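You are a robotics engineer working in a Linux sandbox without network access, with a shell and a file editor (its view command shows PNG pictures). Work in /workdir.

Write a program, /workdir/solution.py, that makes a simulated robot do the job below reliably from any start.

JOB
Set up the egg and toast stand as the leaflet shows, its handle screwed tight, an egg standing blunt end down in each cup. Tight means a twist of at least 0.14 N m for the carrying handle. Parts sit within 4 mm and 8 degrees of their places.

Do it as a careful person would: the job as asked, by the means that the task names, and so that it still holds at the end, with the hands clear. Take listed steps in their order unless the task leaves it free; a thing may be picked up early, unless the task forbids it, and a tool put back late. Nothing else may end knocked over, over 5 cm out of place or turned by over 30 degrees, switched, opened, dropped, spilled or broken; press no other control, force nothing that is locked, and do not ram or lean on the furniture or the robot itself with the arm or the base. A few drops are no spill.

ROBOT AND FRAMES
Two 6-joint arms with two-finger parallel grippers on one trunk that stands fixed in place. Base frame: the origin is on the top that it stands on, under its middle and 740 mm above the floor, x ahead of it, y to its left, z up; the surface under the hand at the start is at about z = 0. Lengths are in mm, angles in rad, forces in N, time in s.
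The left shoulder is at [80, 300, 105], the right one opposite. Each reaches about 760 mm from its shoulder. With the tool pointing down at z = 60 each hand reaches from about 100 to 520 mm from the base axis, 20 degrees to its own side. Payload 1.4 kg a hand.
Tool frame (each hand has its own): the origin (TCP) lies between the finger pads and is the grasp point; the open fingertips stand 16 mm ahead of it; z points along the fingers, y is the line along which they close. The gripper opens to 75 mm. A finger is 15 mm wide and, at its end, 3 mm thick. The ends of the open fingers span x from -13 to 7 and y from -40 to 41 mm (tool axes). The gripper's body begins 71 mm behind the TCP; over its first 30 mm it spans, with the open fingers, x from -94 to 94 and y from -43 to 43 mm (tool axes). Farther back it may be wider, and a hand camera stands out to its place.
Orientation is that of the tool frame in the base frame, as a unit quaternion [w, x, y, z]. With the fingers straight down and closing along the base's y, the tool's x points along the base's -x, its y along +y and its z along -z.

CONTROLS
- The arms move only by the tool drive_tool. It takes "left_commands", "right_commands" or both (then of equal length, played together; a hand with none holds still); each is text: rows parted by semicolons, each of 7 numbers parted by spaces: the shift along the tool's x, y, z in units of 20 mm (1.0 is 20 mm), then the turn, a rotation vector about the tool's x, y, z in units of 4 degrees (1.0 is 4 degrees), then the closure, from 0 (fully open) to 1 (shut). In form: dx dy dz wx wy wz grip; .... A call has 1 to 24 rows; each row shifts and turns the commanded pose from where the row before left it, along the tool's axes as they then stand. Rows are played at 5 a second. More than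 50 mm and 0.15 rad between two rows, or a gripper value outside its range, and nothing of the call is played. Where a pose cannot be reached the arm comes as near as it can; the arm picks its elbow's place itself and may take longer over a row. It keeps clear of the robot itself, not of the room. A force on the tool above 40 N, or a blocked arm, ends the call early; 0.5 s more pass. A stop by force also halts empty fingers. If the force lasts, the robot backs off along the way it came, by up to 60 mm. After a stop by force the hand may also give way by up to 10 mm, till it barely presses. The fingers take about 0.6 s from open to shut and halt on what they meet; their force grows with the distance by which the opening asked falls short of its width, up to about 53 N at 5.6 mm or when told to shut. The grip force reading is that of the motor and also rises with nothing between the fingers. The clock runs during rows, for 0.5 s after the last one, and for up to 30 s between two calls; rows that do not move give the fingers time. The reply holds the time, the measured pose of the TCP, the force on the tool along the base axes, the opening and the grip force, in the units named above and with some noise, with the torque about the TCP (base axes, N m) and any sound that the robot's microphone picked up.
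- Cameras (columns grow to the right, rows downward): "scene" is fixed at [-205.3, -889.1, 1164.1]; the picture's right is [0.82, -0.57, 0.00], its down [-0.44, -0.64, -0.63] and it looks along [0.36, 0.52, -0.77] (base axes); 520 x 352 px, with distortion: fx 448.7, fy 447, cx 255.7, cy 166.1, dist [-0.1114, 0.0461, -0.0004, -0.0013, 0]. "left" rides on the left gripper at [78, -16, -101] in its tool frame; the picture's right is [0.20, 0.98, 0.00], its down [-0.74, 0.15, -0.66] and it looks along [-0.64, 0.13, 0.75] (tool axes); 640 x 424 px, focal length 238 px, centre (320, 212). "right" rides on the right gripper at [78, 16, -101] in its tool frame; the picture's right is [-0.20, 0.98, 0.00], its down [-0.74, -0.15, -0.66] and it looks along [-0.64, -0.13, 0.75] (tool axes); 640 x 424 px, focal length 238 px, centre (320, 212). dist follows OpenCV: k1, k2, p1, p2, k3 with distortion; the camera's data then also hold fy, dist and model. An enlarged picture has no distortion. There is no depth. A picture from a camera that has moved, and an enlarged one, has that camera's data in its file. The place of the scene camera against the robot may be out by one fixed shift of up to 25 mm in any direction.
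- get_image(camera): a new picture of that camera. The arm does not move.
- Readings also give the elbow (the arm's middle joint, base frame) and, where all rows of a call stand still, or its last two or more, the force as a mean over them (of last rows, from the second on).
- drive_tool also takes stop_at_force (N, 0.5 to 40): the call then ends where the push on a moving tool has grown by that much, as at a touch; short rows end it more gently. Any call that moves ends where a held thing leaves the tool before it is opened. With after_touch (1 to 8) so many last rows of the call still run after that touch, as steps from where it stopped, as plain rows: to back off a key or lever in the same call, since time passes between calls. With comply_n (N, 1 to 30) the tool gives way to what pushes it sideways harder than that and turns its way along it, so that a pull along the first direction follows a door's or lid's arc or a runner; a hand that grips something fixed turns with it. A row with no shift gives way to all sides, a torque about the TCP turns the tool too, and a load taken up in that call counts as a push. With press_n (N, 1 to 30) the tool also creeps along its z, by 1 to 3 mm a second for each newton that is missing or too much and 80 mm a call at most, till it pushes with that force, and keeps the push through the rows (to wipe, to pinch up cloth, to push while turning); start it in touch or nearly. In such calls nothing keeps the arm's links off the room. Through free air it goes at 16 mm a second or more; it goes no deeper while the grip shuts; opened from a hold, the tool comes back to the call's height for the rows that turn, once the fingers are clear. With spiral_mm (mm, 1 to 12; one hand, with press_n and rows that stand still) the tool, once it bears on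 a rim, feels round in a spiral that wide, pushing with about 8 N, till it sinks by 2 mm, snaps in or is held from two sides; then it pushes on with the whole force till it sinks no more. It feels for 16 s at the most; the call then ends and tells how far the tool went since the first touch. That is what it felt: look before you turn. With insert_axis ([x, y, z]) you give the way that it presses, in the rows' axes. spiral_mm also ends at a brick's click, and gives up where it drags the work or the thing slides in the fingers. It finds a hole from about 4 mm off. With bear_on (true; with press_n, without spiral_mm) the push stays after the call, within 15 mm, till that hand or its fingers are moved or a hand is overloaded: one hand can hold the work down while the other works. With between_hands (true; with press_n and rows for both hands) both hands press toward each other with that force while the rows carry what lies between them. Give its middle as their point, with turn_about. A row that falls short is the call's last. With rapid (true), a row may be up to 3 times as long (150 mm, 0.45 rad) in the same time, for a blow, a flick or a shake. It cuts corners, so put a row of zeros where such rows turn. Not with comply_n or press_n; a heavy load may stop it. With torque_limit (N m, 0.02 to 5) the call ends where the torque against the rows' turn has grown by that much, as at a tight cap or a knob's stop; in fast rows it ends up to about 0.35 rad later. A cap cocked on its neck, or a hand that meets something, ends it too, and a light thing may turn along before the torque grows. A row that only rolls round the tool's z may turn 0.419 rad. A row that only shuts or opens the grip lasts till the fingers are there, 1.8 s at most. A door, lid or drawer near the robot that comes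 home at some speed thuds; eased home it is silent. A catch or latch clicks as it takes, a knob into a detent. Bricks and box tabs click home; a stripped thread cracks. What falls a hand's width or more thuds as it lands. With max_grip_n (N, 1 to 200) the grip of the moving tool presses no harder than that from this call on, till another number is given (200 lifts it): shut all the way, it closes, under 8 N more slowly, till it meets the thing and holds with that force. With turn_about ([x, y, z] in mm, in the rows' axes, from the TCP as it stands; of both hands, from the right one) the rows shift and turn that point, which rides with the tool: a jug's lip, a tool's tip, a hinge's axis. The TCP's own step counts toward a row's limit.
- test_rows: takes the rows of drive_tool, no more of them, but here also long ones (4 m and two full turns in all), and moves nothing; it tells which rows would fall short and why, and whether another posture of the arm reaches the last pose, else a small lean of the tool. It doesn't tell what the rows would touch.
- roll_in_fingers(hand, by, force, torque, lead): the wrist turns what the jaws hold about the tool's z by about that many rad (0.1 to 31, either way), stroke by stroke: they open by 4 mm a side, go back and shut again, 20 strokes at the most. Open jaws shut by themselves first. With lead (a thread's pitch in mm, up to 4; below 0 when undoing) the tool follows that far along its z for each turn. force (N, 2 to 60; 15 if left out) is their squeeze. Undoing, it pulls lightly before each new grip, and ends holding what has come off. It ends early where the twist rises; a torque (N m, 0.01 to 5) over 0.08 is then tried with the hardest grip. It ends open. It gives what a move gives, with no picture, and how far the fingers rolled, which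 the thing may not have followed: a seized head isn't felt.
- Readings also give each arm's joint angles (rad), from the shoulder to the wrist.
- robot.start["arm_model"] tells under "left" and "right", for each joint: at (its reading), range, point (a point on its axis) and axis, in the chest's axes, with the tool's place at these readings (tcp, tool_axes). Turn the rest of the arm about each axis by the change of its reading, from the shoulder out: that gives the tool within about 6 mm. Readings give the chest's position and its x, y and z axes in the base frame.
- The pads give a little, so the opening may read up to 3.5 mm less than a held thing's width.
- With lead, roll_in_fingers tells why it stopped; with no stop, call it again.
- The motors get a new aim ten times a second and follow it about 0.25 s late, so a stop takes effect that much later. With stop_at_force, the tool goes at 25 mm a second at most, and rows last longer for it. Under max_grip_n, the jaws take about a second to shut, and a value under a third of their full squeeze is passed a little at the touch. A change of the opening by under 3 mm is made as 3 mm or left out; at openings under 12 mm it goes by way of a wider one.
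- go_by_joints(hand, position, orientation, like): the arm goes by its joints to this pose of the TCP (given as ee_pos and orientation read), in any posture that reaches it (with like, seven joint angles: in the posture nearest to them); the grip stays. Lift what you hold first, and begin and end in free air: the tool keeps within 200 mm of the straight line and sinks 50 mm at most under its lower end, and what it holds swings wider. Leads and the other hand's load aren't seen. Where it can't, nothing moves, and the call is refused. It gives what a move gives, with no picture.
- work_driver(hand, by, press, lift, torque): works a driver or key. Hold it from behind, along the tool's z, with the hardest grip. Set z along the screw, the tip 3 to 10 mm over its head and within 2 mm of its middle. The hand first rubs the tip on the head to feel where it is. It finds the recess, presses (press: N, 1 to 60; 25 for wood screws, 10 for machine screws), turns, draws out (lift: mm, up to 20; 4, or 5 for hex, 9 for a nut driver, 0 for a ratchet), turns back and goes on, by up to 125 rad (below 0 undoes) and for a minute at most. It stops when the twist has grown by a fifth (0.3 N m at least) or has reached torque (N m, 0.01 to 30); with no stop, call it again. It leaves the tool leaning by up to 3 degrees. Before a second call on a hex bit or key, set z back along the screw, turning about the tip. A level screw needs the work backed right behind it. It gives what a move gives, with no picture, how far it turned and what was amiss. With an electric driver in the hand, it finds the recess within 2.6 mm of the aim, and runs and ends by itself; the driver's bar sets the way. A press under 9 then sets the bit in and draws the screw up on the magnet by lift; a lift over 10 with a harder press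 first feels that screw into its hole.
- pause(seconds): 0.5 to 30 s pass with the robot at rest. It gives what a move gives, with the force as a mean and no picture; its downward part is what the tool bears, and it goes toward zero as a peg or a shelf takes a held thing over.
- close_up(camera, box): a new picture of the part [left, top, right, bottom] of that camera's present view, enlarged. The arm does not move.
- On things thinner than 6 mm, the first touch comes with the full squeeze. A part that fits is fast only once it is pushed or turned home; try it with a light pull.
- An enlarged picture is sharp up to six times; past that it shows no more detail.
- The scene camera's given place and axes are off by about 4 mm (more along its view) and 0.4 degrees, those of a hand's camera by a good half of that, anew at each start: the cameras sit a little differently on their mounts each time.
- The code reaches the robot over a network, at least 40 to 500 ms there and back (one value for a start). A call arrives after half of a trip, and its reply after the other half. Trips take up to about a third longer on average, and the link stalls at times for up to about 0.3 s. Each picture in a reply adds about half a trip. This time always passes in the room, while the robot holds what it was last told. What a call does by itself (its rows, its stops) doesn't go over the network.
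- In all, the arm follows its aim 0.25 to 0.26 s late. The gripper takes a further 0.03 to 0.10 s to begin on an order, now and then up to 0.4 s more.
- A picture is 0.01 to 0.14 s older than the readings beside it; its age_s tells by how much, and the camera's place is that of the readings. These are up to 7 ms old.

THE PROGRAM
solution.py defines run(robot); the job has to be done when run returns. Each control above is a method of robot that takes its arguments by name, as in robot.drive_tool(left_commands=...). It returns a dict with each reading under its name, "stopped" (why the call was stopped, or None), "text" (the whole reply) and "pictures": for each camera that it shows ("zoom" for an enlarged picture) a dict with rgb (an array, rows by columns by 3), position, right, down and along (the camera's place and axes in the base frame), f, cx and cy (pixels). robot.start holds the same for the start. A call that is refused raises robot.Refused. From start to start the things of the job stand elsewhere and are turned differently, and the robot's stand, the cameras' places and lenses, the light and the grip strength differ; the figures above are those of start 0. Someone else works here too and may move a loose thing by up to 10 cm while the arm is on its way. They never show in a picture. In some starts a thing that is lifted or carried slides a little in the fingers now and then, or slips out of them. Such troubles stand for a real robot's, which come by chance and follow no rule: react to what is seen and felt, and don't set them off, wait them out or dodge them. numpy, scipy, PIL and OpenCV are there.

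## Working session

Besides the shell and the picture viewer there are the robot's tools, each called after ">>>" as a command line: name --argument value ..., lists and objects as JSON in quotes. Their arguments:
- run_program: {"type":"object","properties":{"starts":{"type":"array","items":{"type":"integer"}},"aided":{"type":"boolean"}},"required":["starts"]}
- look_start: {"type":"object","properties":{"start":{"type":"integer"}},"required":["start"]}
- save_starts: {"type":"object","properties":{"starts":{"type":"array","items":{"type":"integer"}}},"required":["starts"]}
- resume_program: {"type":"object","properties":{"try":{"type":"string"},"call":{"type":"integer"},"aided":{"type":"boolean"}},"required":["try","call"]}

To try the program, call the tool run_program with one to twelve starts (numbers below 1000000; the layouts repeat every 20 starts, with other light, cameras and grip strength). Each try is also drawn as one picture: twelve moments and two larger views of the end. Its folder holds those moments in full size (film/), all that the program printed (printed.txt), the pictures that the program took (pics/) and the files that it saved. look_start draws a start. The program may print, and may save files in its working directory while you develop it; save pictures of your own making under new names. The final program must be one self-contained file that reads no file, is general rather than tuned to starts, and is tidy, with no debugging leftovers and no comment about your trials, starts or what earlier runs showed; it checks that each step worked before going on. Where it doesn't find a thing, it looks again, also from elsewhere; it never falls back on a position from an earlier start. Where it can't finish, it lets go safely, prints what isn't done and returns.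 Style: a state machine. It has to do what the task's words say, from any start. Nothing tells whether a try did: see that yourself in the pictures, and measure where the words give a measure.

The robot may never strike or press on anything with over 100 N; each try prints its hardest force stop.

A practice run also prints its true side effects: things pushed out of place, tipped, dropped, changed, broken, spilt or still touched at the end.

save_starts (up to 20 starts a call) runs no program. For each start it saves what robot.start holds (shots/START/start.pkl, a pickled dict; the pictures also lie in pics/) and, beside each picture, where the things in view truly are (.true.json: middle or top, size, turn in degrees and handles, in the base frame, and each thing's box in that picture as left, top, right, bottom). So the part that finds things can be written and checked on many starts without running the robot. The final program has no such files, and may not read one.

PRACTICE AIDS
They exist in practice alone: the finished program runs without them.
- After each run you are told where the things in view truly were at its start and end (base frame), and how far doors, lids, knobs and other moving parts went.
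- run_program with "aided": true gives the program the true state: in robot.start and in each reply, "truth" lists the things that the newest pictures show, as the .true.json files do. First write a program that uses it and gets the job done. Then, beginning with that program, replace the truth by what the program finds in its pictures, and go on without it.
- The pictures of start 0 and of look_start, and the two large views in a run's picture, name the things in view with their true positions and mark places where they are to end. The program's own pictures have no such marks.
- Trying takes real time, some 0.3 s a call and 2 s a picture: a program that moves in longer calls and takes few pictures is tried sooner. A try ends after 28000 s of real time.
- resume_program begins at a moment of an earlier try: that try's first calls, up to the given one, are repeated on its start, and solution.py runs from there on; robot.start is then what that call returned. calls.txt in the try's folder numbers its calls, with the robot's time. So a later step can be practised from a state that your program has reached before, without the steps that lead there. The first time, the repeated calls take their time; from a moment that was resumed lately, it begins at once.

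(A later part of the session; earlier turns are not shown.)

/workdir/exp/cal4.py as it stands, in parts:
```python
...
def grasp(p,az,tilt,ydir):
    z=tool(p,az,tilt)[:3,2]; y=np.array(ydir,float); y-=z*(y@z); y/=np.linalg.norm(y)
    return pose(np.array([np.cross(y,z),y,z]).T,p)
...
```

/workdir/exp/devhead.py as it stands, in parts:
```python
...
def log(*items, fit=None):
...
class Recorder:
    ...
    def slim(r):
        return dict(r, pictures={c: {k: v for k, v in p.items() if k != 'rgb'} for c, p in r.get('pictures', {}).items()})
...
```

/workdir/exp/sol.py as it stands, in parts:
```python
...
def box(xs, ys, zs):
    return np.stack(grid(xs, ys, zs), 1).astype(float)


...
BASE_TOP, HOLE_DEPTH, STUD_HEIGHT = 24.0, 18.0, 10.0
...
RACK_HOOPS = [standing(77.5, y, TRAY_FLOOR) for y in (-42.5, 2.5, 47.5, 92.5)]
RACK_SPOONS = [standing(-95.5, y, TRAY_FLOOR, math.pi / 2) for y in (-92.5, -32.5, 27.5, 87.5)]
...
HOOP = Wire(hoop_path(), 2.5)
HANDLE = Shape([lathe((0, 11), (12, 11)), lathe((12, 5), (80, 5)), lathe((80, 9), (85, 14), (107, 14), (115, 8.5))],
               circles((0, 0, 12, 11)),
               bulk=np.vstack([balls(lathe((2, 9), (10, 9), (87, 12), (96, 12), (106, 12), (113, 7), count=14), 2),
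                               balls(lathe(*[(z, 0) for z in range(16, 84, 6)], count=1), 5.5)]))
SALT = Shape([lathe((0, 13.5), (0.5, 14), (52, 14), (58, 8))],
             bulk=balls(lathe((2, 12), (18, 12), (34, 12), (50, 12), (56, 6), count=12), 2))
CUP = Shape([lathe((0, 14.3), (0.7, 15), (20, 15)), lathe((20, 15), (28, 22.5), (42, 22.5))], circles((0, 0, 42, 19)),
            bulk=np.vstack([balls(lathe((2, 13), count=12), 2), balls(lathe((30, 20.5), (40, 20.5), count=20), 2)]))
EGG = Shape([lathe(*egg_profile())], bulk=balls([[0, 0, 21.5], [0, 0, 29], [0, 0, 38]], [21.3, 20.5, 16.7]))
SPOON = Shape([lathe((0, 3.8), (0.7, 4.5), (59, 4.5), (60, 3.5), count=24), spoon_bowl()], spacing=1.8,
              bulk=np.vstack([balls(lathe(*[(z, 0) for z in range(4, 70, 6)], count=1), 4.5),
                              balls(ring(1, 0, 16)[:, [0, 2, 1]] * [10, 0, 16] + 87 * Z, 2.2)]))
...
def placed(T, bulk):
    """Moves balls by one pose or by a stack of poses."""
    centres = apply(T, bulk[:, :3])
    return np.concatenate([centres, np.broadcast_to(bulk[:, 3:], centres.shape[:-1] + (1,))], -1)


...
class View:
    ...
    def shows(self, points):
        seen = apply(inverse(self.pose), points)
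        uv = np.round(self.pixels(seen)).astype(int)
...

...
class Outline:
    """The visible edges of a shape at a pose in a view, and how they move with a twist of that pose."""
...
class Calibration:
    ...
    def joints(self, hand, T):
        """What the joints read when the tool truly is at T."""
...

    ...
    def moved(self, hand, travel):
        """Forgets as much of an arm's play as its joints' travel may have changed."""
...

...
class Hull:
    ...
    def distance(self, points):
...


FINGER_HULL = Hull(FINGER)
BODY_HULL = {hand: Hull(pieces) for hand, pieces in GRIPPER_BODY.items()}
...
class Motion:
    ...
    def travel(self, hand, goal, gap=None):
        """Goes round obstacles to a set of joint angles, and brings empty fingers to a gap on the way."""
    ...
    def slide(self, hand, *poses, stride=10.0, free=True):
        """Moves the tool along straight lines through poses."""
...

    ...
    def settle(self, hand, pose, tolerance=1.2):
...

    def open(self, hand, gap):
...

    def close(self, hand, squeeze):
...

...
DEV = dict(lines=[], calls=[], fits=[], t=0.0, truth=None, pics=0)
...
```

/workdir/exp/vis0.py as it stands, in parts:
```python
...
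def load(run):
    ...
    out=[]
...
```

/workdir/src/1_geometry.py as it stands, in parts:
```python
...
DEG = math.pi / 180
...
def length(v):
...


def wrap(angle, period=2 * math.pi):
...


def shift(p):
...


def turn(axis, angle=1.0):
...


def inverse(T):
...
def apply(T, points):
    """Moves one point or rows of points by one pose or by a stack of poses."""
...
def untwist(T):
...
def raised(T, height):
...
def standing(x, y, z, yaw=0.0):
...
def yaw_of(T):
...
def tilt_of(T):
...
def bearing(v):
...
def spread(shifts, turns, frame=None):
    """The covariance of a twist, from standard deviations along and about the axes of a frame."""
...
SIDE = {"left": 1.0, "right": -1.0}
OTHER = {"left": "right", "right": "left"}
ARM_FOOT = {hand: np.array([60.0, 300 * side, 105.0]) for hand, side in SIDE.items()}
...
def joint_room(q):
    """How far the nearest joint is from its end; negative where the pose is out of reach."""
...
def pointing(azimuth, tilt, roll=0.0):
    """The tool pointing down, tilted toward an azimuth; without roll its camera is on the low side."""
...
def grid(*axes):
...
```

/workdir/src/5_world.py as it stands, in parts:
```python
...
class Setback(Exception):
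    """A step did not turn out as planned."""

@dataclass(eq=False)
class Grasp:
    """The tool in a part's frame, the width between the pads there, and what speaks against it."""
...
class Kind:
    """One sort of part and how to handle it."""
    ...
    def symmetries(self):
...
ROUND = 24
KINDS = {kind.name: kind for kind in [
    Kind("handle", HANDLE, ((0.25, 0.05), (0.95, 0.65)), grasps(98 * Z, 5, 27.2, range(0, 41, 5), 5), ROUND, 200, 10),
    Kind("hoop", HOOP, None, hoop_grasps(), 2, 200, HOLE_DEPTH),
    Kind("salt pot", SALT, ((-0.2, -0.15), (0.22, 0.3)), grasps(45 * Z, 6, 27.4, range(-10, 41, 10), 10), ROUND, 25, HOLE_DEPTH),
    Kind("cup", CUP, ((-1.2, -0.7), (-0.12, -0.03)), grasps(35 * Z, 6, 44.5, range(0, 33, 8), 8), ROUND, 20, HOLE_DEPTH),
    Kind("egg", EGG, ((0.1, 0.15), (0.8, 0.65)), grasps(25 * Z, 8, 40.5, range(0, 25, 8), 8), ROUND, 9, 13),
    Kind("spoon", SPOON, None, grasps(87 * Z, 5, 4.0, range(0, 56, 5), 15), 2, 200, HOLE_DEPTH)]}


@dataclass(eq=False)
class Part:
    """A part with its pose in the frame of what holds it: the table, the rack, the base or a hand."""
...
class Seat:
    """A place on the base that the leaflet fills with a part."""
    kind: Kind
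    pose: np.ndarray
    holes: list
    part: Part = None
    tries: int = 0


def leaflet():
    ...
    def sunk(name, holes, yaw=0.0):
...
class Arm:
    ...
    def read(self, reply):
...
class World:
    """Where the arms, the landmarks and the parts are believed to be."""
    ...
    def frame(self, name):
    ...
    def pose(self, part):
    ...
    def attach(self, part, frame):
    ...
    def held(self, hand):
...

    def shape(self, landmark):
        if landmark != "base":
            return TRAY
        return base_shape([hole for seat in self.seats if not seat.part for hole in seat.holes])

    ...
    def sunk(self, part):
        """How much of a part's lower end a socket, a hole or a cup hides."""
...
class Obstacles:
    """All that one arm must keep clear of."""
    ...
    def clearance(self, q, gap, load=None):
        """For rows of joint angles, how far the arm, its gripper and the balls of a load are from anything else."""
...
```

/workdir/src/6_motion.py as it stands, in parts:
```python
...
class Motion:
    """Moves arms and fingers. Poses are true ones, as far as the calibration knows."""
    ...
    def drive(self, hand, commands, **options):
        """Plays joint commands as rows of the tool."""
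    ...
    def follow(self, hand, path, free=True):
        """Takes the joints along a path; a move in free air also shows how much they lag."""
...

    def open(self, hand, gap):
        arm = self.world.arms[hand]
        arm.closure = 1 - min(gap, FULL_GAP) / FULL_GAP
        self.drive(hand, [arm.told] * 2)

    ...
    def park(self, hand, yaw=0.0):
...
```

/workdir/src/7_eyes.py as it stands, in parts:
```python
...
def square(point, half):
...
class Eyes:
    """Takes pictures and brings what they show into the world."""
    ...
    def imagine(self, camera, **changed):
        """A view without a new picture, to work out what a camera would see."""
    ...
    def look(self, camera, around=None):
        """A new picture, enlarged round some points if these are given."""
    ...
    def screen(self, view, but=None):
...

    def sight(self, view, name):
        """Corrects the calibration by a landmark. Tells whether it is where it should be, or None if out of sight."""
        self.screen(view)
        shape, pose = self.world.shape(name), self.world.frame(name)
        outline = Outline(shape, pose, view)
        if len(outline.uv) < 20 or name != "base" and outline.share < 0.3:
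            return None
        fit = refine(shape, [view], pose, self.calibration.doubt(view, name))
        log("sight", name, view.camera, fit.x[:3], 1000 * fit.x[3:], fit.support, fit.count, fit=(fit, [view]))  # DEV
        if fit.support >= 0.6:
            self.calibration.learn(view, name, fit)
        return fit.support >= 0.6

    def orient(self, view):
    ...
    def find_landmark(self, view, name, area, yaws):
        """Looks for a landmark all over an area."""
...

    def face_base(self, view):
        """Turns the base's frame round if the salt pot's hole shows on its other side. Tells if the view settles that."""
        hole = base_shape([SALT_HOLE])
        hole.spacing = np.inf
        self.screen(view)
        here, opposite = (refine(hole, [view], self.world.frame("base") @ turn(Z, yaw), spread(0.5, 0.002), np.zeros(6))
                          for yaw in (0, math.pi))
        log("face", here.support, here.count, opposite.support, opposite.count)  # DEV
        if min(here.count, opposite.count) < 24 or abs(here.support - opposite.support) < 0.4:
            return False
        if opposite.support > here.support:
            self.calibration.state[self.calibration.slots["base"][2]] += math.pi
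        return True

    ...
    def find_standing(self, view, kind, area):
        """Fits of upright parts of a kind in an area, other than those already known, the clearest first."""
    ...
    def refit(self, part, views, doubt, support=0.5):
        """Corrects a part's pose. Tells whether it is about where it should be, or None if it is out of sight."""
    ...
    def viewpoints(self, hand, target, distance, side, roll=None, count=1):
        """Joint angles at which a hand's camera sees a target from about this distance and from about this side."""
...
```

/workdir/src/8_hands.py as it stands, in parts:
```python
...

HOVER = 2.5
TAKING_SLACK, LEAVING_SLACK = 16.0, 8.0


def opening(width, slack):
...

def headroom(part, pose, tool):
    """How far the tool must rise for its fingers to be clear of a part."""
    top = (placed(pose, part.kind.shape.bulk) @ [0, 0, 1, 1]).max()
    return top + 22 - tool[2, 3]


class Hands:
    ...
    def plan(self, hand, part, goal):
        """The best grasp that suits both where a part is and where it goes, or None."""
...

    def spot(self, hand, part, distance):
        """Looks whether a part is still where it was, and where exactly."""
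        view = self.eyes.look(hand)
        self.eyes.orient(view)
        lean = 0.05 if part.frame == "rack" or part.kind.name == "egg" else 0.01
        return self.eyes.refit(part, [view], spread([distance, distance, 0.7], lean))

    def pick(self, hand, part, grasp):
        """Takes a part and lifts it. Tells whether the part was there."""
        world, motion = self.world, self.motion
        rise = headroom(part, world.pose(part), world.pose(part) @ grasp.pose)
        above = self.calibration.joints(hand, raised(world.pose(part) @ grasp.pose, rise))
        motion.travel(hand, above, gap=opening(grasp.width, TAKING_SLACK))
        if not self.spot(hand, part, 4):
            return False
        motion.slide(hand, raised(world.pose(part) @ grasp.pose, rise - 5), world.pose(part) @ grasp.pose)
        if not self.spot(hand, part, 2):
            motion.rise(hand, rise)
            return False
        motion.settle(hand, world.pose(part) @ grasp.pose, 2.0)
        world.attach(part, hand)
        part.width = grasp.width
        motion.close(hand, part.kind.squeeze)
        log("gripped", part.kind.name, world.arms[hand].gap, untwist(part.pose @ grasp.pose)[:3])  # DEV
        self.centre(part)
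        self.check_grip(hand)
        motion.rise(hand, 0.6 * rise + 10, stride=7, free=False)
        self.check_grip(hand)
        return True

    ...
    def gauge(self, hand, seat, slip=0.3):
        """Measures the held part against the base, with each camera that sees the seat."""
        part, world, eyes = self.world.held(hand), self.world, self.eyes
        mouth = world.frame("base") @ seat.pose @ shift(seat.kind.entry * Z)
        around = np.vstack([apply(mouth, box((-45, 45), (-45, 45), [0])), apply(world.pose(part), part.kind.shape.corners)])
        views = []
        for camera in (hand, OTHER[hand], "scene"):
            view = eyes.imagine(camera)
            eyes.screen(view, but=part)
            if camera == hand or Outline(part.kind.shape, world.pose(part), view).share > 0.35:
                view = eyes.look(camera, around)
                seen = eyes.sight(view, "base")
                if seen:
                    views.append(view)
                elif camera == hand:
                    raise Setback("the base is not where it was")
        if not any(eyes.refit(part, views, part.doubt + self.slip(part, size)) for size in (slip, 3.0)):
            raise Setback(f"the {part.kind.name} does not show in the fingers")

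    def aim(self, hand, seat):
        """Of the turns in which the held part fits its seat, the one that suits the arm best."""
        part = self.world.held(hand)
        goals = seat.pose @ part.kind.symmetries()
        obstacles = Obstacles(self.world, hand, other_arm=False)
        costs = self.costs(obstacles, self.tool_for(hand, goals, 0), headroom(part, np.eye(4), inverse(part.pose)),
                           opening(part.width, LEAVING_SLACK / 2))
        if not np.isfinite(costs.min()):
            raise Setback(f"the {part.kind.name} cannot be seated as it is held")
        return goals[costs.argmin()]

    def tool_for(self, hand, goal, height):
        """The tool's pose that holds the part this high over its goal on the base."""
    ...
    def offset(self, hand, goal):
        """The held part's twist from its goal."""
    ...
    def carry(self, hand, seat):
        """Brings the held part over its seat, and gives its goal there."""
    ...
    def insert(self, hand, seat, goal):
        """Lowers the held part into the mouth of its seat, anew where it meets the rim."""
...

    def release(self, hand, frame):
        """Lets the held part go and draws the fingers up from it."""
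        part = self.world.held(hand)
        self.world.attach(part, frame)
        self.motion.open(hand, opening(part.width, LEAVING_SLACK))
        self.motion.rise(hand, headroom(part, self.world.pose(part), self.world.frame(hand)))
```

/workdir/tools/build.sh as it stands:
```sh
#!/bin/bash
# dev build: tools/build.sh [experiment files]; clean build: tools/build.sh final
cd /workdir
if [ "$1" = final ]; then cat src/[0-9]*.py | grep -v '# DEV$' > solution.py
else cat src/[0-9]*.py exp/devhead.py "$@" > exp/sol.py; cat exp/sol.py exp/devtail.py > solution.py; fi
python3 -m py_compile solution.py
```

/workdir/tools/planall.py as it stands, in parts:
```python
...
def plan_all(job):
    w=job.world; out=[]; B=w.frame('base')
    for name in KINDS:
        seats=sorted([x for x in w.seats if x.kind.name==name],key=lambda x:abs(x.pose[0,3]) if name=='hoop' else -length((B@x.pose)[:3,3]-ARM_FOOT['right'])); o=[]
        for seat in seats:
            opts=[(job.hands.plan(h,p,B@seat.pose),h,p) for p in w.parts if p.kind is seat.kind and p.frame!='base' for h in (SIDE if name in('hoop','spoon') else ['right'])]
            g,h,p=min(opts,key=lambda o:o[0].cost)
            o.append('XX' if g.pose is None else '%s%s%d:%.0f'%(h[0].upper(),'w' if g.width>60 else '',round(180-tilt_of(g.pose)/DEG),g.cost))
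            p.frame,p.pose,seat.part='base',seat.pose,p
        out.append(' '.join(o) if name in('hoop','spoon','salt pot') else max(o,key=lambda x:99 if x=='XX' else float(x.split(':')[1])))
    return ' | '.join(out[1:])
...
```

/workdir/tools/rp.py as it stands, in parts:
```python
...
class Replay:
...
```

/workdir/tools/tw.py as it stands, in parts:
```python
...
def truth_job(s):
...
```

```bash
cd /workdir && python3 - <<'EOF'
p='src/5_world.py'; s=open(p).read()
a=s.index('@dataclass(eq=False)\nclass Grasp'); b=s.index('@dataclass(eq=False)\nclass Kind')
s=s[:a]+'''class Grasps:
    """Poses of the tool in a part's frame that all give the same width between the pads, each with a cost.

    The pads meet one of some points a depth ahead of the TCP, and the tool tilts by some degrees toward an azimuth.
    """

    def __init__(self, width, points, depth, tilts, best_tilt, azimuth=0.0):
        points = np.reshape(points, (-1, 3))
        index, tilt = grid(np.arange(len(points)), tilts)
        self.width = width
        self.poses = shift(points[index]) @ pointing(azimuth, tilt * DEG) @ shift(-depth * Z)
        self.costs = abs(tilt - best_tilt) / 30 + abs(points[index, 0]) / 40


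'''+s[b:]
a=s.index('KINDS = '); b=s.index('@dataclass(eq=False)\nclass Part')
s=s[:a]+'''KINDS = {kind.name: kind for kind in [
    Kind("handle", HANDLE, ((0.25, 0.05), (0.95, 0.65)), [Grasps(27.2, 98 * Z, 5, range(0, 41, 5), 5)], ROUND, 200, 10),
    Kind("hoop", HOOP, None, [Grasps(4.2, HOOP.path[24:49:3], 8, range(0, 61, 4), 0),
                              Grasps(64.2, 45 * Z, 4, range(0, 56, 4), 0, math.pi / 2)], 2, 200, HOLE_DEPTH),
    Kind("salt pot", SALT, ((-0.2, -0.15), (0.22, 0.3)), [Grasps(27.4, 45 * Z, 6, range(-10, 41, 10), 10)], ROUND, 25, HOLE_DEPTH),
    Kind("cup", CUP, ((-1.2, -0.7), (-0.12, -0.03)), [Grasps(44.5, 35 * Z, 6, range(0, 33, 8), 8)], ROUND, 20, HOLE_DEPTH),
    Kind("egg", EGG, ((0.1, 0.15), (0.8, 0.65)), [Grasps(40.5, 25 * Z, 8, range(0, 25, 8), 8)], ROUND, 9, 13),
    Kind("spoon", SPOON, None, [Grasps(4.0, 87 * Z, 5, range(0, 56, 5), 15)], 2, 200, HOLE_DEPTH)]}


'''+s[b:]
open(p,'w').write(s)
p='src/8_hands.py'; s=open(p).read()
a=s.index('def headroom('); b=s.index('    def spot(')
s=s[:a]+'''def headroom(kind, pose, tools):
    """How far the tool must rise for its fingers to be clear of a part."""
    return (placed(pose, kind.shape.bulk) @ [0, 0, 1, 1]).max() + 22 - tools[..., 2, 3]


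@dataclass(eq=False)
class Plan:
    """Which hand takes which part, with the tool at which pose in the part's frame."""
    cost: float
    hand: str
    part: Part
    grasp: np.ndarray
    width: float


class Hands:
    """Picks parts up and puts them into their seats."""

    def __init__(self, world, motion, eyes):
        self.world, self.motion, self.eyes, self.calibration = world, motion, eyes, world.calibration

    def costs(self, hand, part, pose, grasps, gap):
        """How awkward it is to take or leave a part at a pose with each of some grasps; infinite if impossible."""
        obstacles = Obstacles(self.world, hand, ignoring=[part], other_arm=False)
        tools = (pose @ grasps).reshape(-1, 4, 4)
        costs, rise = np.full(len(tools), np.inf), headroom(part.kind, pose, tools)
        path = [self.calibration.joints(hand, raised(tools, rise * share)) for share in (0, 0.25, 0.6, 1)]
        room = np.minimum(joint_room(path[0]), joint_room(path[2]))
        able = np.flatnonzero((room > 0.03) & (joint_room(path[3]) > 0))
        if len(able):
            clear = np.min([obstacles.clearance(q[able], gap) for q in path], axis=0)
            reach = length(tools[able, :3, 3] - ARM_FOOT[hand])
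            awkward = (3 * np.exp(-room[able] / 0.05) + 6 * np.exp(-clear / 5) + (reach / 500) ** 2
                       + abs(path[0][able, 4:]) @ [0.6, 0.1])
            costs[able] = np.where(clear > -1, awkward, np.inf)
            DEV["cost"] = room[able], clear, reach  # DEV
        return costs.reshape(grasps.shape[:-2])

    def plans(self, hand, parts, goal):
        """For each part the best ways of taking it that also suit its goal."""
        kind = parts[0].kind
        for family in kind.grasps:
            grasps = kind.symmetries() @ family.poses[:, None]
            leaving = self.costs(hand, parts[0], goal, grasps, opening(family.width, LEAVING_SLACK))
            leaving = family.costs + 1.5 * leaving.min(1)
            able = np.isfinite(leaving)
            for part in parts if able.any() else []:
                total = leaving[able, None] + self.costs(hand, part, self.world.pose(part), grasps[able],
                                                         opening(family.width, TAKING_SLACK))
                if np.isfinite(total.min()):
                    yield Plan(total.min(), hand, part, grasps[able].reshape(-1, 4, 4)[total.argmin()], family.width)

'''+s[b:]
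a=s.index('    def pick('); b=s.index('        motion.close(hand')
s=s[:a]+'''    def pick(self, plan):
        """Takes a part and lifts it. Tells whether the part was there."""
        world, motion, hand, part = self.world, self.motion, plan.hand, plan.part
        rise = headroom(part.kind, world.pose(part), world.pose(part) @ plan.grasp)
        above = self.calibration.joints(hand, raised(world.pose(part) @ plan.grasp, rise))
        motion.travel(hand, above, gap=opening(plan.width, TAKING_SLACK))
        if not self.spot(hand, part, 4):
            return False
        motion.slide(hand, raised(world.pose(part) @ plan.grasp, rise - 5), world.pose(part) @ plan.grasp)
        if not self.spot(hand, part, 2):
            motion.rise(hand, rise)
            return False
        motion.settle(hand, world.pose(part) @ plan.grasp, 2.0)
        world.attach(part, hand)
        part.width = plan.width
'''+s[b:]
s=s.replace("untwist(part.pose @ grasp.pose)","untwist(part.pose @ plan.grasp)")
a=s.index('        goals = seat.pose @ part.kind.symmetries()'); b=s.index('        if not np.isfinite(costs.min())')
s=s[:a]+'''        turns = part.kind.symmetries()
        costs = self.costs(hand, part, self.world.frame("base") @ seat.pose, turns @ inverse(part.pose), part.width)
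'''+s[b:].replace("return goals[costs.argmin()]","return seat.pose @ turns[costs.argmin()]")
s=s.replace("headroom(part, self.world.pose(part)","headroom(part.kind, self.world.pose(part)")
open(p,'w').write(s)
p='tools/planall.py'; s=open(p).read()
a=s.index("            opts="); b=s.index("        out.append")
s=s[:a]+'''            free=[p for p in w.parts if p.kind is seat.kind and p.frame!='base']
            if not free: free=[Part(seat.kind,'table',standing(200,-500,4))]; w.parts+=free
            pl=min([x for h in (SIDE if name in('hoop','spoon') else ['right']) for x in job.hands.plans(h,free,B@seat.pose)],key=lambda x:x.cost,default=None); p=pl.part if pl else free[0]
            o.append('XX' if not pl else '%s%s%d:%.0f'%(pl.hand[0].upper(),'w' if pl.width>60 else '',round(180-tilt_of(pl.grasp)/DEG),pl.cost))
            if pl and name=='hoop':
                g=p.kind.symmetries()@pl.grasp; c=job.hands.costs(pl.hand,p,B@seat.pose,g,pl.width+8); job.hands.costs(pl.hand,p,B@seat.pose,g[c.argmin()][None],pl.width+8); o[-1]+='(%.2f %.0f %.0f)'%tuple(x[0] for x in DEV['cost'])
            p.frame,p.pose,seat.part='base',seat.pose,p
'''+s[b:]
open(p,'w').write(s)
EOF
tools/build.sh; export OMP_NUM_THREADS=1; python3 tools/planall.py 0 1 2 3 4 5 6 7 8 9 > /tmp/a.txt & python3 tools/planall.py 10 11 12 13 14 15 16 17 18 19 > /tmp/b.txt; wait; cat /tmp/a.txt /tmp/b.txt
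```

```text
0 L44:18(0.27 2 581) Rw40:5(0.63 12 302) L52:9(0.18 6 613) L32:6(0.25 9 543) | R10:5 | R0:4 | R0:6 | R10:2 R15:2 R20:2 R35:3 4s
1 L44:18(0.16 2 608) XX R16:4(0.29 9 252) R24:5(0.14 9 155) | R10:4 | R8:5 | R0:6 | R10:1 R10:1 R15:1 R10:2 3s
2 L44:17(1.01 2 530) Rw40:4(0.41 12 238) L32:5(0.33 8 551) Rw44:5(0.31 9 215) | R10:2 | R0:4 | R0:6 | R10:2 R15:2 R15:2 R30:2 3s
3 Rw40:4(0.41 12 230) XX R28:5(0.28 9 202) R40:7(0.29 7 298) | R40:6 | R0:4 | R16:7 | R10:2 R10:2 R15:1 R15:1 2s
4 Rw40:5(0.62 12 297) XX L20:5(0.26 9 499) L32:6(0.30 8 541) | R10:3 | R0:4 | R0:6 | R10:2 R15:2 R20:2 R35:3 2s
5 Lw40:5(0.70 12 565) Rw32:10(0.10 3 354) Lw44:6(0.99 9 542) R44:7(0.81 7 353) | R40:4 | R0:4 | R0:6 | R15:3 R15:4 R20:3 L30:3 2s
6 L44:17(1.13 2 483) Rw48:5(0.50 13 306) L20:5(0.32 9 494) L24:5(0.25 9 517) | R0:3 | R0:4 | R0:7 | R15:2 R20:3 R30:3 R45:4 2s
7 Rw40:4(0.50 12 269) XX Rw44:5(0.38 9 247) R56:10(0.15 6 338) | R10:3 | R0:4 | R0:6 | R10:2 R10:2 R15:2 R25:2 2s
8 Rw40:5(0.57 12 284) XX Rw48:6(0.41 9 263) L60:10(0.27 6 633) | R10:3 | R16:5 | R0:6 | R10:2 R15:2 R20:2 R35:3 2s
9 Lw44:6(0.44 13 599) Rw40:6(0.06 12 224) R4:3(0.35 9 224) Rw8:3(0.35 9 225) | R40:5 | R0:4 | R0:6 | R10:2 R15:2 R10:2 R10:2 2s
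10 L44:17(0.98 2 534) Rw40:4(0.42 12 241) L32:6(0.27 8 556) L28:5(0.25 9 541) | R10:3 | R0:4 | R0:6 | R10:2 R15:2 R20:2 R30:2 4s
11 Rw40:4(0.44 12 235) XX Rw40:5(0.41 8 214) L44:8(0.15 7 599) | R10:3 | R0:4 | R0:6 | R10:2 R10:2 R15:2 R20:2 4s
12 XX Rw40:4(0.53 12 283) R36:7(0.26 8 350) Rw44:5(0.41 9 260) | R0:3 | R0:4 | R0:6 | R10:2 R10:2 R15:2 R20:2 4s
13 Rw40:4(0.54 12 261) XX Rw40:5(0.50 8 242) R60:10(0.49 6 322) | R10:3 | R0:4 | R0:6 | R10:2 R10:2 R15:2 R25:2 4s
14 Lw40:6(0.39 12 564) Rw40:5(0.47 12 239) R20:4(0.54 9 268) R32:5(0.67 8 216) | R40:4 | R0:4 | R0:6 | R10:2 R15:2 R10:2 R20:2 2s
15 L44:17(1.13 2 509) Rw44:4(0.39 13 261) L24:5(0.27 9 521) L24:5(0.22 9 524) | R10:4 | R0:4 | R0:6 | R10:2 R15:2 R20:2 R35:3 2s
16 Rw40:4(0.55 12 261) XX L20:5(0.29 9 493) L28:6(0.21 9 530) | R10:3 | R0:4 | R0:6 | R10:2 R10:2 R15:2 R30:2 2s
17 Lw40:6(0.47 12 573) Rw40:5(0.30 12 346) Lw44:6(0.78 9 553) Rw40:6(0.24 8 344) | R40:4 | R0:4 | R0:6 | R15:3 R15:3 L30:3 R35:4 2s
18 Rw40:5(0.58 12 260) XX L24:5(0.19 9 513) L44:8(0.15 7 580) | R0:3 | R0:4 | R0:6 | R10:2 R15:2 R20:3 R30:3 2s
19 Rw40:5(0.17 12 307) Lw40:5(0.95 12 530) R32:5(0.80 9 286) Lw44:6(1.17 9 507) | R10:3 | R0:4 | R0:6 | R10:2 R15:2 R15:2 R30:4 2s
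```

```bash
cd /workdir && cat > /tmp/t5.py <<'EOF'
import sys; sys.path[:0]=['/workdir/tools']
from tw import *
H=HANDLE.bulk
def clear(T,gap):
    p=apply(inverse(T),H[:,:3]); b=np.column_stack([p[:,0],abs(p[:,1])-gap/2,p[:,2]])
    return (FINGER_HULL.distance(b)-H[:,3]).min(),(BODY_HULL['left'].distance(p)-H[:,3]).min()
tilts=range(-8,65,8)
for early,gap,depth in ((0,12.2,8),(10,8.2,10)):
    print('early',early,'gap',gap,list(tilts))
    for a in (-75,-60,-45,-20,0,20,45,60,75,90):
        pt=[-30*math.sin(a*DEG),0,52.5+30*math.cos(a*DEG)]
        print('%4d'%a,' '.join('%4.0f/%-3.0f'%clear(standing(25,0,-18+early,math.pi/2)@shift(pt)@pointing(0,t*DEG)@shift(-depth*Z),gap) for t in tilts))
print(HOOP.path[24:49:3].round())
EOF
python3 /tmp/t5.py
```

```text
early 0 gap 12.2 [-8, 0, 8, 16, 24, 32, 40, 48, 56, 64]
 -75   13/16     7/7     -2/2    -10/-5   -13/-8   -14/-9   -14/-7   -14/-4   -14/1    -13/6  
 -60    9/16     4/9     -4/4    -10/1    -13/-1   -14/-1   -14/0    -13/3    -13/7    -11/11 
 -45    4/15    -0/13    -5/10   -10/7    -13/6    -12/7    -12/8    -10/11    -9/15    -9/18 
 -20   -4/21    -7/20    -7/18    -8/17    -8/17    -9/18    -9/20    -9/24    -8/28    -7/31 
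   0   -8/21    -8/22    -9/21    -9/21    -9/23    -9/25    -7/28    -6/32    -4/37    -3/41 
  20   -8/18    -7/20    -9/21    -9/23    -9/25    -7/29    -4/34    -2/39     0/45     2/50 
  45  -12/9    -11/13    -9/15    -9/19    -9/24    -5/29    -2/35     3/42     7/50    10/57 
  60  -14/3    -14/6    -12/10    -9/14    -7/20    -6/26     1/34     7/42    12/50    13/58 
  75  -14/-5   -14/-1   -14/3    -12/8     -8/14    -6/22     1/30    10/39    14/49    14/58 
  90  -13/-13  -13/-8   -14/-5   -14/1    -12/8     -7/16     0/25    10/35    15/45    14/55 
early 10 gap 8.2 [-8, 0, 8, 16, 24, 32, 40, 48, 56, 64]
 -75   12/20     7/12    -0/8     -6/5    -11/2    -12/2    -12/2    -12/5    -11/8     -9/12 
 -60    8/22     4/18    -1/15    -5/12    -8/10    -9/9    -10/10    -9/12    -8/15    -8/18 
 -45    5/27     1/25    -4/21    -6/19    -7/17    -7/17    -8/18    -8/20    -8/22    -7/25 
 -20   -2/33    -4/32    -4/30    -6/29    -6/28    -6/29    -5/30    -5/32    -4/35    -3/38 
   0   -4/33    -4/34    -4/33    -4/33    -3/34    -4/36    -3/38    -3/41    -2/45    -1/48 
  20   -6/30    -5/32    -4/33    -3/34    -4/37    -3/40    -2/43    -1/48     1/52     3/56 
  45   -8/21    -8/25    -7/27    -5/31    -2/35    -1/40     1/45     5/51     7/57    10/63 
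  60   -8/14    -6/18    -8/22    -7/26    -5/31    -0/37     5/43     9/50    11/58    14/64 
  75  -11/7    -10/11    -8/15    -8/20    -5/26    -1/32     5/40    12/48    16/56    16/64 
  90  -13/-1   -12/4    -11/7     -9/13    -6/19    -3/26     4/34    13/43    16/53    16/61 
[[ 25.   0.  69.]
 [ 19.   0.  76.]
 [ 11.   0.  80.]
 [  3.   0.  82.]
 [ -6.   0.  82.]
 [-14.   0.  79.]
 [-21.   0.  74.]
 [-26.   0.  67.]
 [-29.   0.  58.]]
```

```bash
cd /workdir && python3 - <<'EOF'
p='src/5_world.py'; s=open(p).read()
s=s.replace("Grasps(4.2, HOOP.path[24:49:3], 8, range(0, 61, 4), 0)","Grasps(4.2, HOOP.path[22:47:3], 8, range(-8, 53, 4), 0)")
s=s.replace("    tries: int = 0\n","    tries: int = 0\n    done: bool = False\n")
s=s.replace('''    def shape(self, landmark):''','''    def forget(self, part):
        self.vacate(part)
        self.parts.remove(part)

    def vacate(self, part):
        for seat in self.seats:
            if seat.part is part:
                seat.part, seat.done = None, False

    def shape(self, landmark):''')
open(p,'w').write(s)

p='src/7_eyes.py'; s=open(p).read()
s=s.replace('''    def face_base(self''','''    def follow_landmark(self, view, name):
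        """Looks for a landmark round the place from which it has been moved."""
        pose = self.world.frame(name)
        return self.find_landmark(view, name, square(pose[:3, 3], 130), yaw_of(pose) + np.arange(-45, 46, 3) * DEG)

    def face_base(self''')
open(p,'w').write(s)

p='src/8_hands.py'; s=open(p).read()
s=s.replace('''        world.attach(part, hand)
        part.width''','''        world.vacate(part)
        world.attach(part, hand)
        part.width''')
s=s.replace('''lean = 0.05 if part.frame == "rack" or part.kind.name == "egg" else 0.01''','''lean = 0.05 if part.frame != "table" or part.kind.name == "egg" else 0.01''')
a=s.index('    def release(')
s=s[:a]+'''    def push_home(self, hand, goal, rest):
        """Slides the held part down its seat till it is no higher than where it should come to rest."""
        for attempt in range(4):
            self.motion.slide(hand, self.tool_for(hand, goal, rest - 1.5 - 1.5 * attempt), stride=3, free=False)
            log("home", self.offset(hand, goal)[:3], 1000 * self.offset(hand, goal)[3:], self.world.arms[hand].force)  # DEV
            if self.offset(hand, goal)[2] < rest + 1.5:
                return

    def release(self, hand, frame):
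        """Lets the held part go."""
        part = self.world.held(hand)
        self.motion.ease(hand)
        self.world.attach(part, frame)
        self.motion.open(hand, opening(part.width, LEAVING_SLACK))

    def withdraw(self, hand, part):
        self.motion.rise(hand, headroom(part.kind, self.world.pose(part), self.world.frame(hand)))

    def examine(self, part, cameras):
        """Measures a part that stands on the base. Tells whether it is there, or None if no camera shows its place."""
        around = apply(self.world.pose(part), np.vstack([box((-50, 50), (-50, 50), [10]), part.kind.shape.corners]))
        views = [self.eyes.look(camera, around) for camera in cameras if self.eyes.would_show(camera, part)]
        views = [view for view in views if self.eyes.sight(view, "base")]
        return self.eyes.refit(part, views, spread([0.6, 0.6, 2.5], 0.04, shift(self.world.sunk(part) * Z)))

    def wind_back(self, hand, part):
        """Takes the open fingers round the handle's knob to the start of a stroke, and gives that stroke's grasps."""
        world, motion = self.world, self.motion
        upright = world.frame("base") @ shift(part.pose[2, 3] * Z)
        ahead = bearing(upright[:3, 3] - ARM_FOOT[hand]) - yaw_of(upright)
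        strokes = turn(Z, ahead + np.arange(1.82, -1.83, -0.14)) @ part.kind.grasps[0].poses[1:, None]
        able = joint_room(self.calibration.joints(hand, upright @ strokes)) > 0.05
        best = np.argmax(able.sum(1) - np.arange(len(able)))
        stroke = strokes[best, able[best]]
        if len(stroke) < 6:
            raise Setback("the handle is too far off to be turned")
        nearest = length(untwist(inverse(world.frame(hand)) @ upright @ stroke)[:, 3:]).argmin()
        motion.open(hand, opening(part.width, TAKING_SLACK))
        motion.follow(hand, self.calibration.joints(hand, upright @ stroke[nearest::-1]))
        return stroke

    def wind_on(self, hand, part, stroke, twists):
        """Turns the handle through a stroke, noting the twists that it takes. Tells whether it has become tight."""
        arm, height = self.world.arms[hand], part.pose[2, 3]
        tools = self.world.frame("base") @ shift(height * Z) @ stroke
        self.motion.settle(hand, tools[0], 2.0)
        self.motion.close(hand, part.kind.squeeze)
        if abs(arm.gap - part.width) > 3:
            raise Setback("the handle is not in the fingers")
        path = self.calibration.joints(hand, raised(tools[1:], -2.5))
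        stiff = 0
        while len(path) and stiff < 2:
            rows = 1 if stiff else 3 if height < 2 else 9
            self.motion.follow(hand, path[:rows], free=False)
            path = path[rows:]
            running = np.median(twists) if len(twists) > 3 else 0.12
            stiff = stiff + 1 if arm.torque[2] - running > TIGHT else 0
            twists.append(arm.torque[2])
        log("stroke", height, np.array(twists[-9:]))  # DEV
        self.motion.ease(hand)
        return stiff == 2


'''
s=s.replace("HOVER = 2.5\n","HOVER = 2.5\nTIGHT = 0.2     # N m beyond what the running thread takes\n")
s=s.replace('''            view = eyes.imagine(camera)
            eyes.screen(view, but=part)
            if camera == hand or Outline(part.kind.shape, world.pose(part), view).share > 0.35:
''','''            if camera == hand or eyes.would_show(camera, part):
''')
open(p,'w').write(s)

p='src/7_eyes.py'; s=open(p).read()
s=s.replace('''    def sight(self''','''    def share(self, view, part):
        """How much of a part's outline a view shows."""
        self.screen(view, but=part)
        return Outline(part.kind.shape.above(self.world.sunk(part)), self.world.pose(part), view).share

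    def would_show(self, camera, part):
        return self.share(self.imagine(camera), part) > 0.25

    def sight(self''')
open(p,'w').write(s)

p='src/6_motion.py'; s=open(p).read()
s=s.replace('''    def open(self''','''    def ease(self, hand):
        """Takes the push off whatever the tool touches."""
        arm = self.world.arms[hand]
        self.drive(hand, [arm.q + arm.lag[:, 0]])

    def open(self''')
open(p,'w').write(s)
EOF
cat > src/9_job.py <<'EOF'
# ---------------------------------------------------------------- the job

LOOSE = {"handle": "rack", "egg": "tray", "cup": "tray", "salt pot": "tray"}
TRAY_AREAS = {"rack": (120, 500, -150, 330), "tray": (120, 500, -750, -300)}
MOST_TRIES, MOST_SETBACKS = 6, 40


class Job:
    """The state machine. Each state is a method that returns the next one."""

    def __init__(self, robot):
        self.robot, self.world = robot, World(robot.start)
        self.motion, self.eyes = Motion(robot, self.world), Eyes(robot, self.world)
        self.hands = Hands(self.world, self.motion, self.eyes)
        self.plan = self.seat = None
        self.staging, self.twists = False, []

    def run(self):
        state, setbacks = self.find_trays, 0
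        state = dev_begin(self) or state  # DEV
        while state:
            log("==", state.__name__)  # DEV
            dev_state(self, state)  # DEV
            try:
                state = state()
            except (Setback, self.robot.Refused) as setback:
                print(f"Setback: {setback}")
                log("SETBACK", setback)  # DEV
                setbacks += 1
                state = self.recover if setbacks < MOST_SETBACKS else None

    # ---- helpers

    def missing(self, name):
        wanted = sum(seat.kind.name == name for seat in self.world.seats)
        return wanted - sum(part.kind.name == name for part in self.world.parts)

    def harvest(self, view):
        """Notes the missing parts that a view shows."""
        for name, home in LOOSE.items():
            if self.missing(name):
                fits = self.eyes.find_standing(view, KINDS[name], square(self.world.frame(home)[:3, 3], 380))
                self.world.parts += [Part(KINDS[name], "table", fit.pose) for fit in fits[:self.missing(name)]]

    def view_from(self, hand, target, distance, side=Z, roll=None):
        for q in self.eyes.viewpoints(hand, target, distance, side, roll):
            self.motion.travel(hand, q)
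        view = self.eyes.look(hand)
        self.eyes.orient(view)
        return view

    def best_plan(self, parts, seat):
        goal = self.world.frame("base") @ seat.pose
        hands = ["right"] if seat.kind.name == "handle" else SIDE
        return min((plan for hand in hands for plan in self.hands.plans(hand, parts, goal)),
                   key=lambda plan: plan.cost, default=None)

    def options(self, seat, parts):
        """Ways to fill a seat: straight, or for a hoop by way of a free seat in which it can be grasped anew."""
        direct = self.best_plan(parts, seat)
        if direct:
            yield direct.cost, direct, seat
        if seat.kind.name == "hoop" and all(part.frame != "base" for part in parts):
            for stage in self.world.seats:
                if stage.kind is seat.kind and stage is not seat and not stage.part:
                    first, second = self.best_plan(parts, stage), self.best_plan([Part(seat.kind, "base", stage.pose)], seat)
                    if first and second:
                        yield first.cost + second.cost, first, stage

    # ---- states

    def find_trays(self):
        world, eyes = self.world, self.eyes
        for yaw in (None, 0.0, -0.7, 0.6):
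            if yaw is not None:
                self.motion.park("left", min(yaw, 0.0))
                self.motion.park("right", yaw)
            view = eyes.first["scene"] if yaw is None else eyes.look("scene")
            for name in TRAY_AREAS.keys() - world.landmarks:
                eyes.find_landmark(view, name, TRAY_AREAS[name], np.arange(-24, 25, 3) * DEG)
            if world.landmarks >= TRAY_AREAS.keys():
                world.parts = ([Part(KINDS["hoop"], "rack", pose) for pose in RACK_HOOPS]
                               + [Part(KINDS["spoon"], "rack", pose) for pose in RACK_SPOONS])
                return self.find_base
        raise Setback("the trays are not to be seen")

    def find_base(self):
        world, eyes = self.world, self.eyes
        self.motion.park("left")
        between = (world.frame("rack")[:3, 3] + world.frame("tray")[:3, 3]) / 2
        faced, views = False, []
        for roll, aside in ((1.3, 0), (0, 0), (-1.3, 0), (0.6, -70), (-0.6, 70), (1.3, -120)):
            target = world.frame("base")[:3, 3] if "base" in world.landmarks else between + aside * X
            view = self.view_from("right", target, 300, Z, roll)
            if "base" in world.landmarks or eyes.find_landmark(view, "base", square(between, 180), np.arange(0, 360, 3) * DEG):
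                faced = faced or eyes.face_base(view)
                views.append(view)
            if faced and len(views) >= 3:
                for view in views[::-1]:
                    self.harvest(view)
                return self.find_parts
        world.landmarks.discard("base")
        raise Setback("the base is not to be seen")

    def find_parts(self):
        world, eyes = self.world, self.eyes
        for spot in (None, [-60, 0, 0], [-280, 0, 0], [60, 0, 0], [-60, -150, 0]):
            if spot:
                self.harvest(self.view_from("right", apply(world.frame("tray"), spot), 300))
            for home in {home for name, home in LOOSE.items() if self.missing(name)}:
                view = eyes.look("scene", apply(world.frame(home), box((-300, 190), (-200, 200), (0, 100))))
                eyes.orient(view)
                self.harvest(view)
            if not any(self.missing(name) for name in LOOSE):
                break
        log("missing", [self.missing(name) for name in LOOSE])  # DEV
        world.surveyed = True
        return self.choose

    def choose(self):
        world = self.world
        open_seats = [seat for seat in world.seats if not seat.done and seat.tries < MOST_TRIES]
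        if not open_seats:
            return self.finish
        kind = open_seats[0].kind

        def rank(seat):
            far = length(apply(world.frame("base"), seat.pose[:3, 3]) - ARM_FOOT["right"])
            return abs(seat.pose[0, 3]), -far

        seat = min((seat for seat in open_seats if seat.kind is kind), key=rank)
        seat.tries += 1
        seated = [other.part for other in world.seats if other.done]
        parts = [part for part in world.parts if part.kind is kind and part not in seated]
        parts = [part for part in parts if part.frame == "base"] or parts
        options = list(self.options(seat, parts)) if parts else []
        if not options:
            raise Setback(f"no {kind.name} can be brought to its seat")
        _, self.plan, self.seat = min(options, key=lambda option: option[0])
        self.staging = self.seat is not seat
        log("PLAN", kind.name, self.plan.hand, self.plan.width, round(180 - tilt_of(self.plan.grasp) / DEG), self.plan.grasp[:3, 3], "to", self.seat.pose[:2, 3], self.staging, np.array([o[0] for o in options]))  # DEV
        return self.fetch

    def fetch(self):
        self.motion.park(OTHER[self.plan.hand])
        if self.hands.pick(self.plan):
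            return self.place
        self.world.forget(self.plan.part)
        return self.find_parts

    def place(self):
        hand, seat, hands = self.plan.hand, self.seat, self.hands
        goal = hands.carry(hand, seat)
        hands.insert(hand, seat, goal)
        hands.push_home(hand, goal, 4.0 if seat.kind.name == "handle" else 0.0)
        hands.release(hand, "base")
        seat.part = self.plan.part
        if seat.kind.name == "handle":
            return self.screw
        hands.withdraw(hand, seat.part)
        return self.check

    def screw(self):
        hand, part, hands = self.plan.hand, self.seat.part, self.hands
        for _ in range(14):
            stroke = hands.wind_back(hand, part)
            if not hands.examine(part, [hand]):
                raise Setback("the handle is not on its stud")
            if hands.wind_on(hand, part, stroke, self.twists):
                self.motion.open(hand, opening(part.width, TAKING_SLACK))
                hands.withdraw(hand, part)
                return self.check
        raise Setback("the handle does not get tight")

    def check(self):
        seat = self.seat
        seen = self.hands.examine(seat.part, [self.plan.hand, "scene"])
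        error = inverse(seat.pose) @ seat.part.pose
        log("SEATED", seat.kind.name, seen, error[:3, 3], tilt_of(error) / DEG, wrap(yaw_of(error), 2 * math.pi / seat.kind.turns) / DEG)  # DEV
        seat.done = not self.staging
        return self.choose

    def recover(self):
        return None

    def finish(self):
        for hand in SIDE:
            self.motion.park(hand)
        self.eyes.look("scene", apply(self.world.frame("base"), box((-130, 130), (-90, 90), (0, 115))))


def run(robot):
    Job(robot).run()
EOF
cat >> exp/devhead.py <<'EOF'
DEV['snaps'] = {}
SKIP = ()
def dev_state(job, state):
    w = job.world
    if state.__name__ == 'choose':
        for s in w.seats:
            if s.kind.name in SKIP and not s.done: s.tries = 99
    ix = lambda p: w.parts.index(p) if p in w.parts else None
    DEV['snaps'].setdefault(len(DEV['calls']), copy.deepcopy(dict(
        state=state.__name__, cal=w.calibration.__dict__, arms={h: a.__dict__ for h, a in w.arms.items()},
        world={k: v for k, v in w.__dict__.items() if k not in ('calibration', 'arms', 'parts', 'seats')},
        parts=[dict(p.__dict__, kind=p.kind.name) for p in w.parts], seats=[(ix(s.part), s.tries % 99, s.done) for s in w.seats],
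        plan=job.plan and dict(job.plan.__dict__, part=ix(job.plan.part)), seat=job.seat and w.seats.index(job.seat),
        job={k: v for k, v in job.__dict__.items() if k not in ('robot', 'world', 'motion', 'eyes', 'hands', 'plan', 'seat')})))
def dev_restore(job, s):
    w = job.world; s = copy.deepcopy(s)
    w.calibration.__dict__.update(s['cal']); w.__dict__.update(s['world']); job.__dict__.update(s['job'])
    for h, a in w.arms.items(): a.__dict__.update(s['arms'][h])
    w.parts = [Part(**dict(p, kind=KINDS[p['kind']])) for p in s['parts']]
    part = lambda i: None if i is None else w.parts[i]
    for seat, (i, seat.tries, seat.done) in zip(w.seats, s['seats']): seat.part = part(i)
    job.plan = s['plan'] and Plan(**dict(s['plan'], part=part(s['plan']['part'])))
    job.seat = None if s['seat'] is None else w.seats[s['seat']]
    return getattr(job, s['state'])
def dev_begin(job):
    DEV['job'] = job
    if 'snap' in DEV: return dev_restore(job, DEV['snap'])
EOF
cat > exp/devtail.py <<'EOF'


_run = run
def run(robot):
    t = time.time(); c = time.process_time(); rec = Recorder(robot)
    if 'RESUME' in globals():
        import sys; sys.path.insert(0, '/workdir/tools')
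        import rp
        old = rp.Replay(RESUME[0]); rec.start = old.start; DEV['calls'] = old.calls[:RESUME[1]]
        DEV['pics'] = sum(len(r['pictures']) for _, _, r in DEV['calls'] if not isinstance(r, str))
        DEV['snaps'] = {k: v for k, v in pickle.load(open(old.d + '/snaps.pkl', 'rb')).items() if k <= RESUME[1]}; DEV['snap'] = DEV['snaps'][RESUME[1]]
        pickle.dump(old.P[:DEV['pics']], open('before.pkl', 'wb'))
    try:
        _run(rec)
    except BaseException:
        log(traceback.format_exc()); print(traceback.format_exc()[-200:])
    finally:
        log('real %.0f s, cpu %.0f s' % (time.time() - t, time.process_time() - c))
        open('log.txt', 'w').write('\n'.join(DEV['lines']) + '\n')
        pickle.dump((Recorder.slim(rec.start), DEV['calls']), open('calls.pkl', 'wb'))
        pickle.dump(DEV['fits'], open('fits.pkl', 'wb')); pickle.dump(DEV['snaps'], open('snaps.pkl', 'wb'))
EOF
echo 'SKIP = ("handle", "hoop")' > exp/x.py; tools/build.sh exp/x.py && python3 - <<'EOF'
import sys; sys.path[:0]=['/workdir/tools']
from tw import *
for s in (4,7,0):
    job=truth_job(s); w=job.world; t=time.time(); DEV['lines'].clear()
    for k in range(8):
        job.choose(); p=job.plan.part; w.vacate(p); p.frame,p.pose='base',job.seat.pose; job.seat.part=p; job.seat.done=not job.staging
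    print(s,time.time()-t); print('\n'.join(l for l in DEV['lines'] if 'hoop' in l))
EOF
```

```text
4 7.638524055480957
0 0s PLAN hoop left 4.20 20 [-11.4 0.0 88.7] to [-48.0 0.0] True [17.4 8.7 10.6 9.5]
0 0s PLAN hoop right 4.20 8 [28.8 0.0 71.9] to [25.0 0.0] False [4.8]
0 0s PLAN hoop right 64.20 40 [-0.0 -2.6 48.1] to [-25.0 0.0] False [4.6 8.2 13.7]
0 0s PLAN hoop left 4.20 28 [-20.4 0.0 84.5] to [48.0 0.0] False [5.8 10.0]
0 0s PLAN hoop left 4.20 20 [-11.4 0.0 88.7] to [-48.0 0.0] False [4.9]
7 5.896571397781372
0 0s PLAN hoop right 4.20 20 [-2.7 0.0 90.0] to [-48.0 0.0] True [19.6 8.2 10.1 8.8]
0 0s PLAN hoop right 4.20 8 [28.8 0.0 71.9] to [25.0 0.0] False [4.6]
0 0s PLAN hoop right 64.20 40 [-0.0 -2.6 48.1] to [-25.0 0.0] False [4.4 7.6 13.5]
0 0s PLAN hoop right 4.20 40 [-5.1 0.0 88.6] to [48.0 0.0] False [7.6 10.2]
0 0s PLAN hoop right 64.20 44 [-0.0 -2.8 47.9] to [-48.0 0.0] False [5.3]
0 5.947777509689331
0 0s PLAN hoop right 64.20 32 [-0.0 -2.1 48.4] to [48.0 0.0] True [18.0 9.7 10.7 8.9]
0 0s PLAN hoop right 4.20 8 [-28.8 0.0 71.9] to [-25.0 0.0] False [4.8]
0 0s PLAN hoop right 64.20 40 [-0.0 -2.6 48.1] to [25.0 0.0] False [4.8 16.3 8.8]
0 0s PLAN hoop left 4.20 52 [-6.3 0.0 87.4] to [-48.0 0.0] False [9.2 11.2]
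0 0s PLAN hoop left 4.20 32 [-12.9 0.0 88.0] to [48.0 0.0] False [6.0]
```

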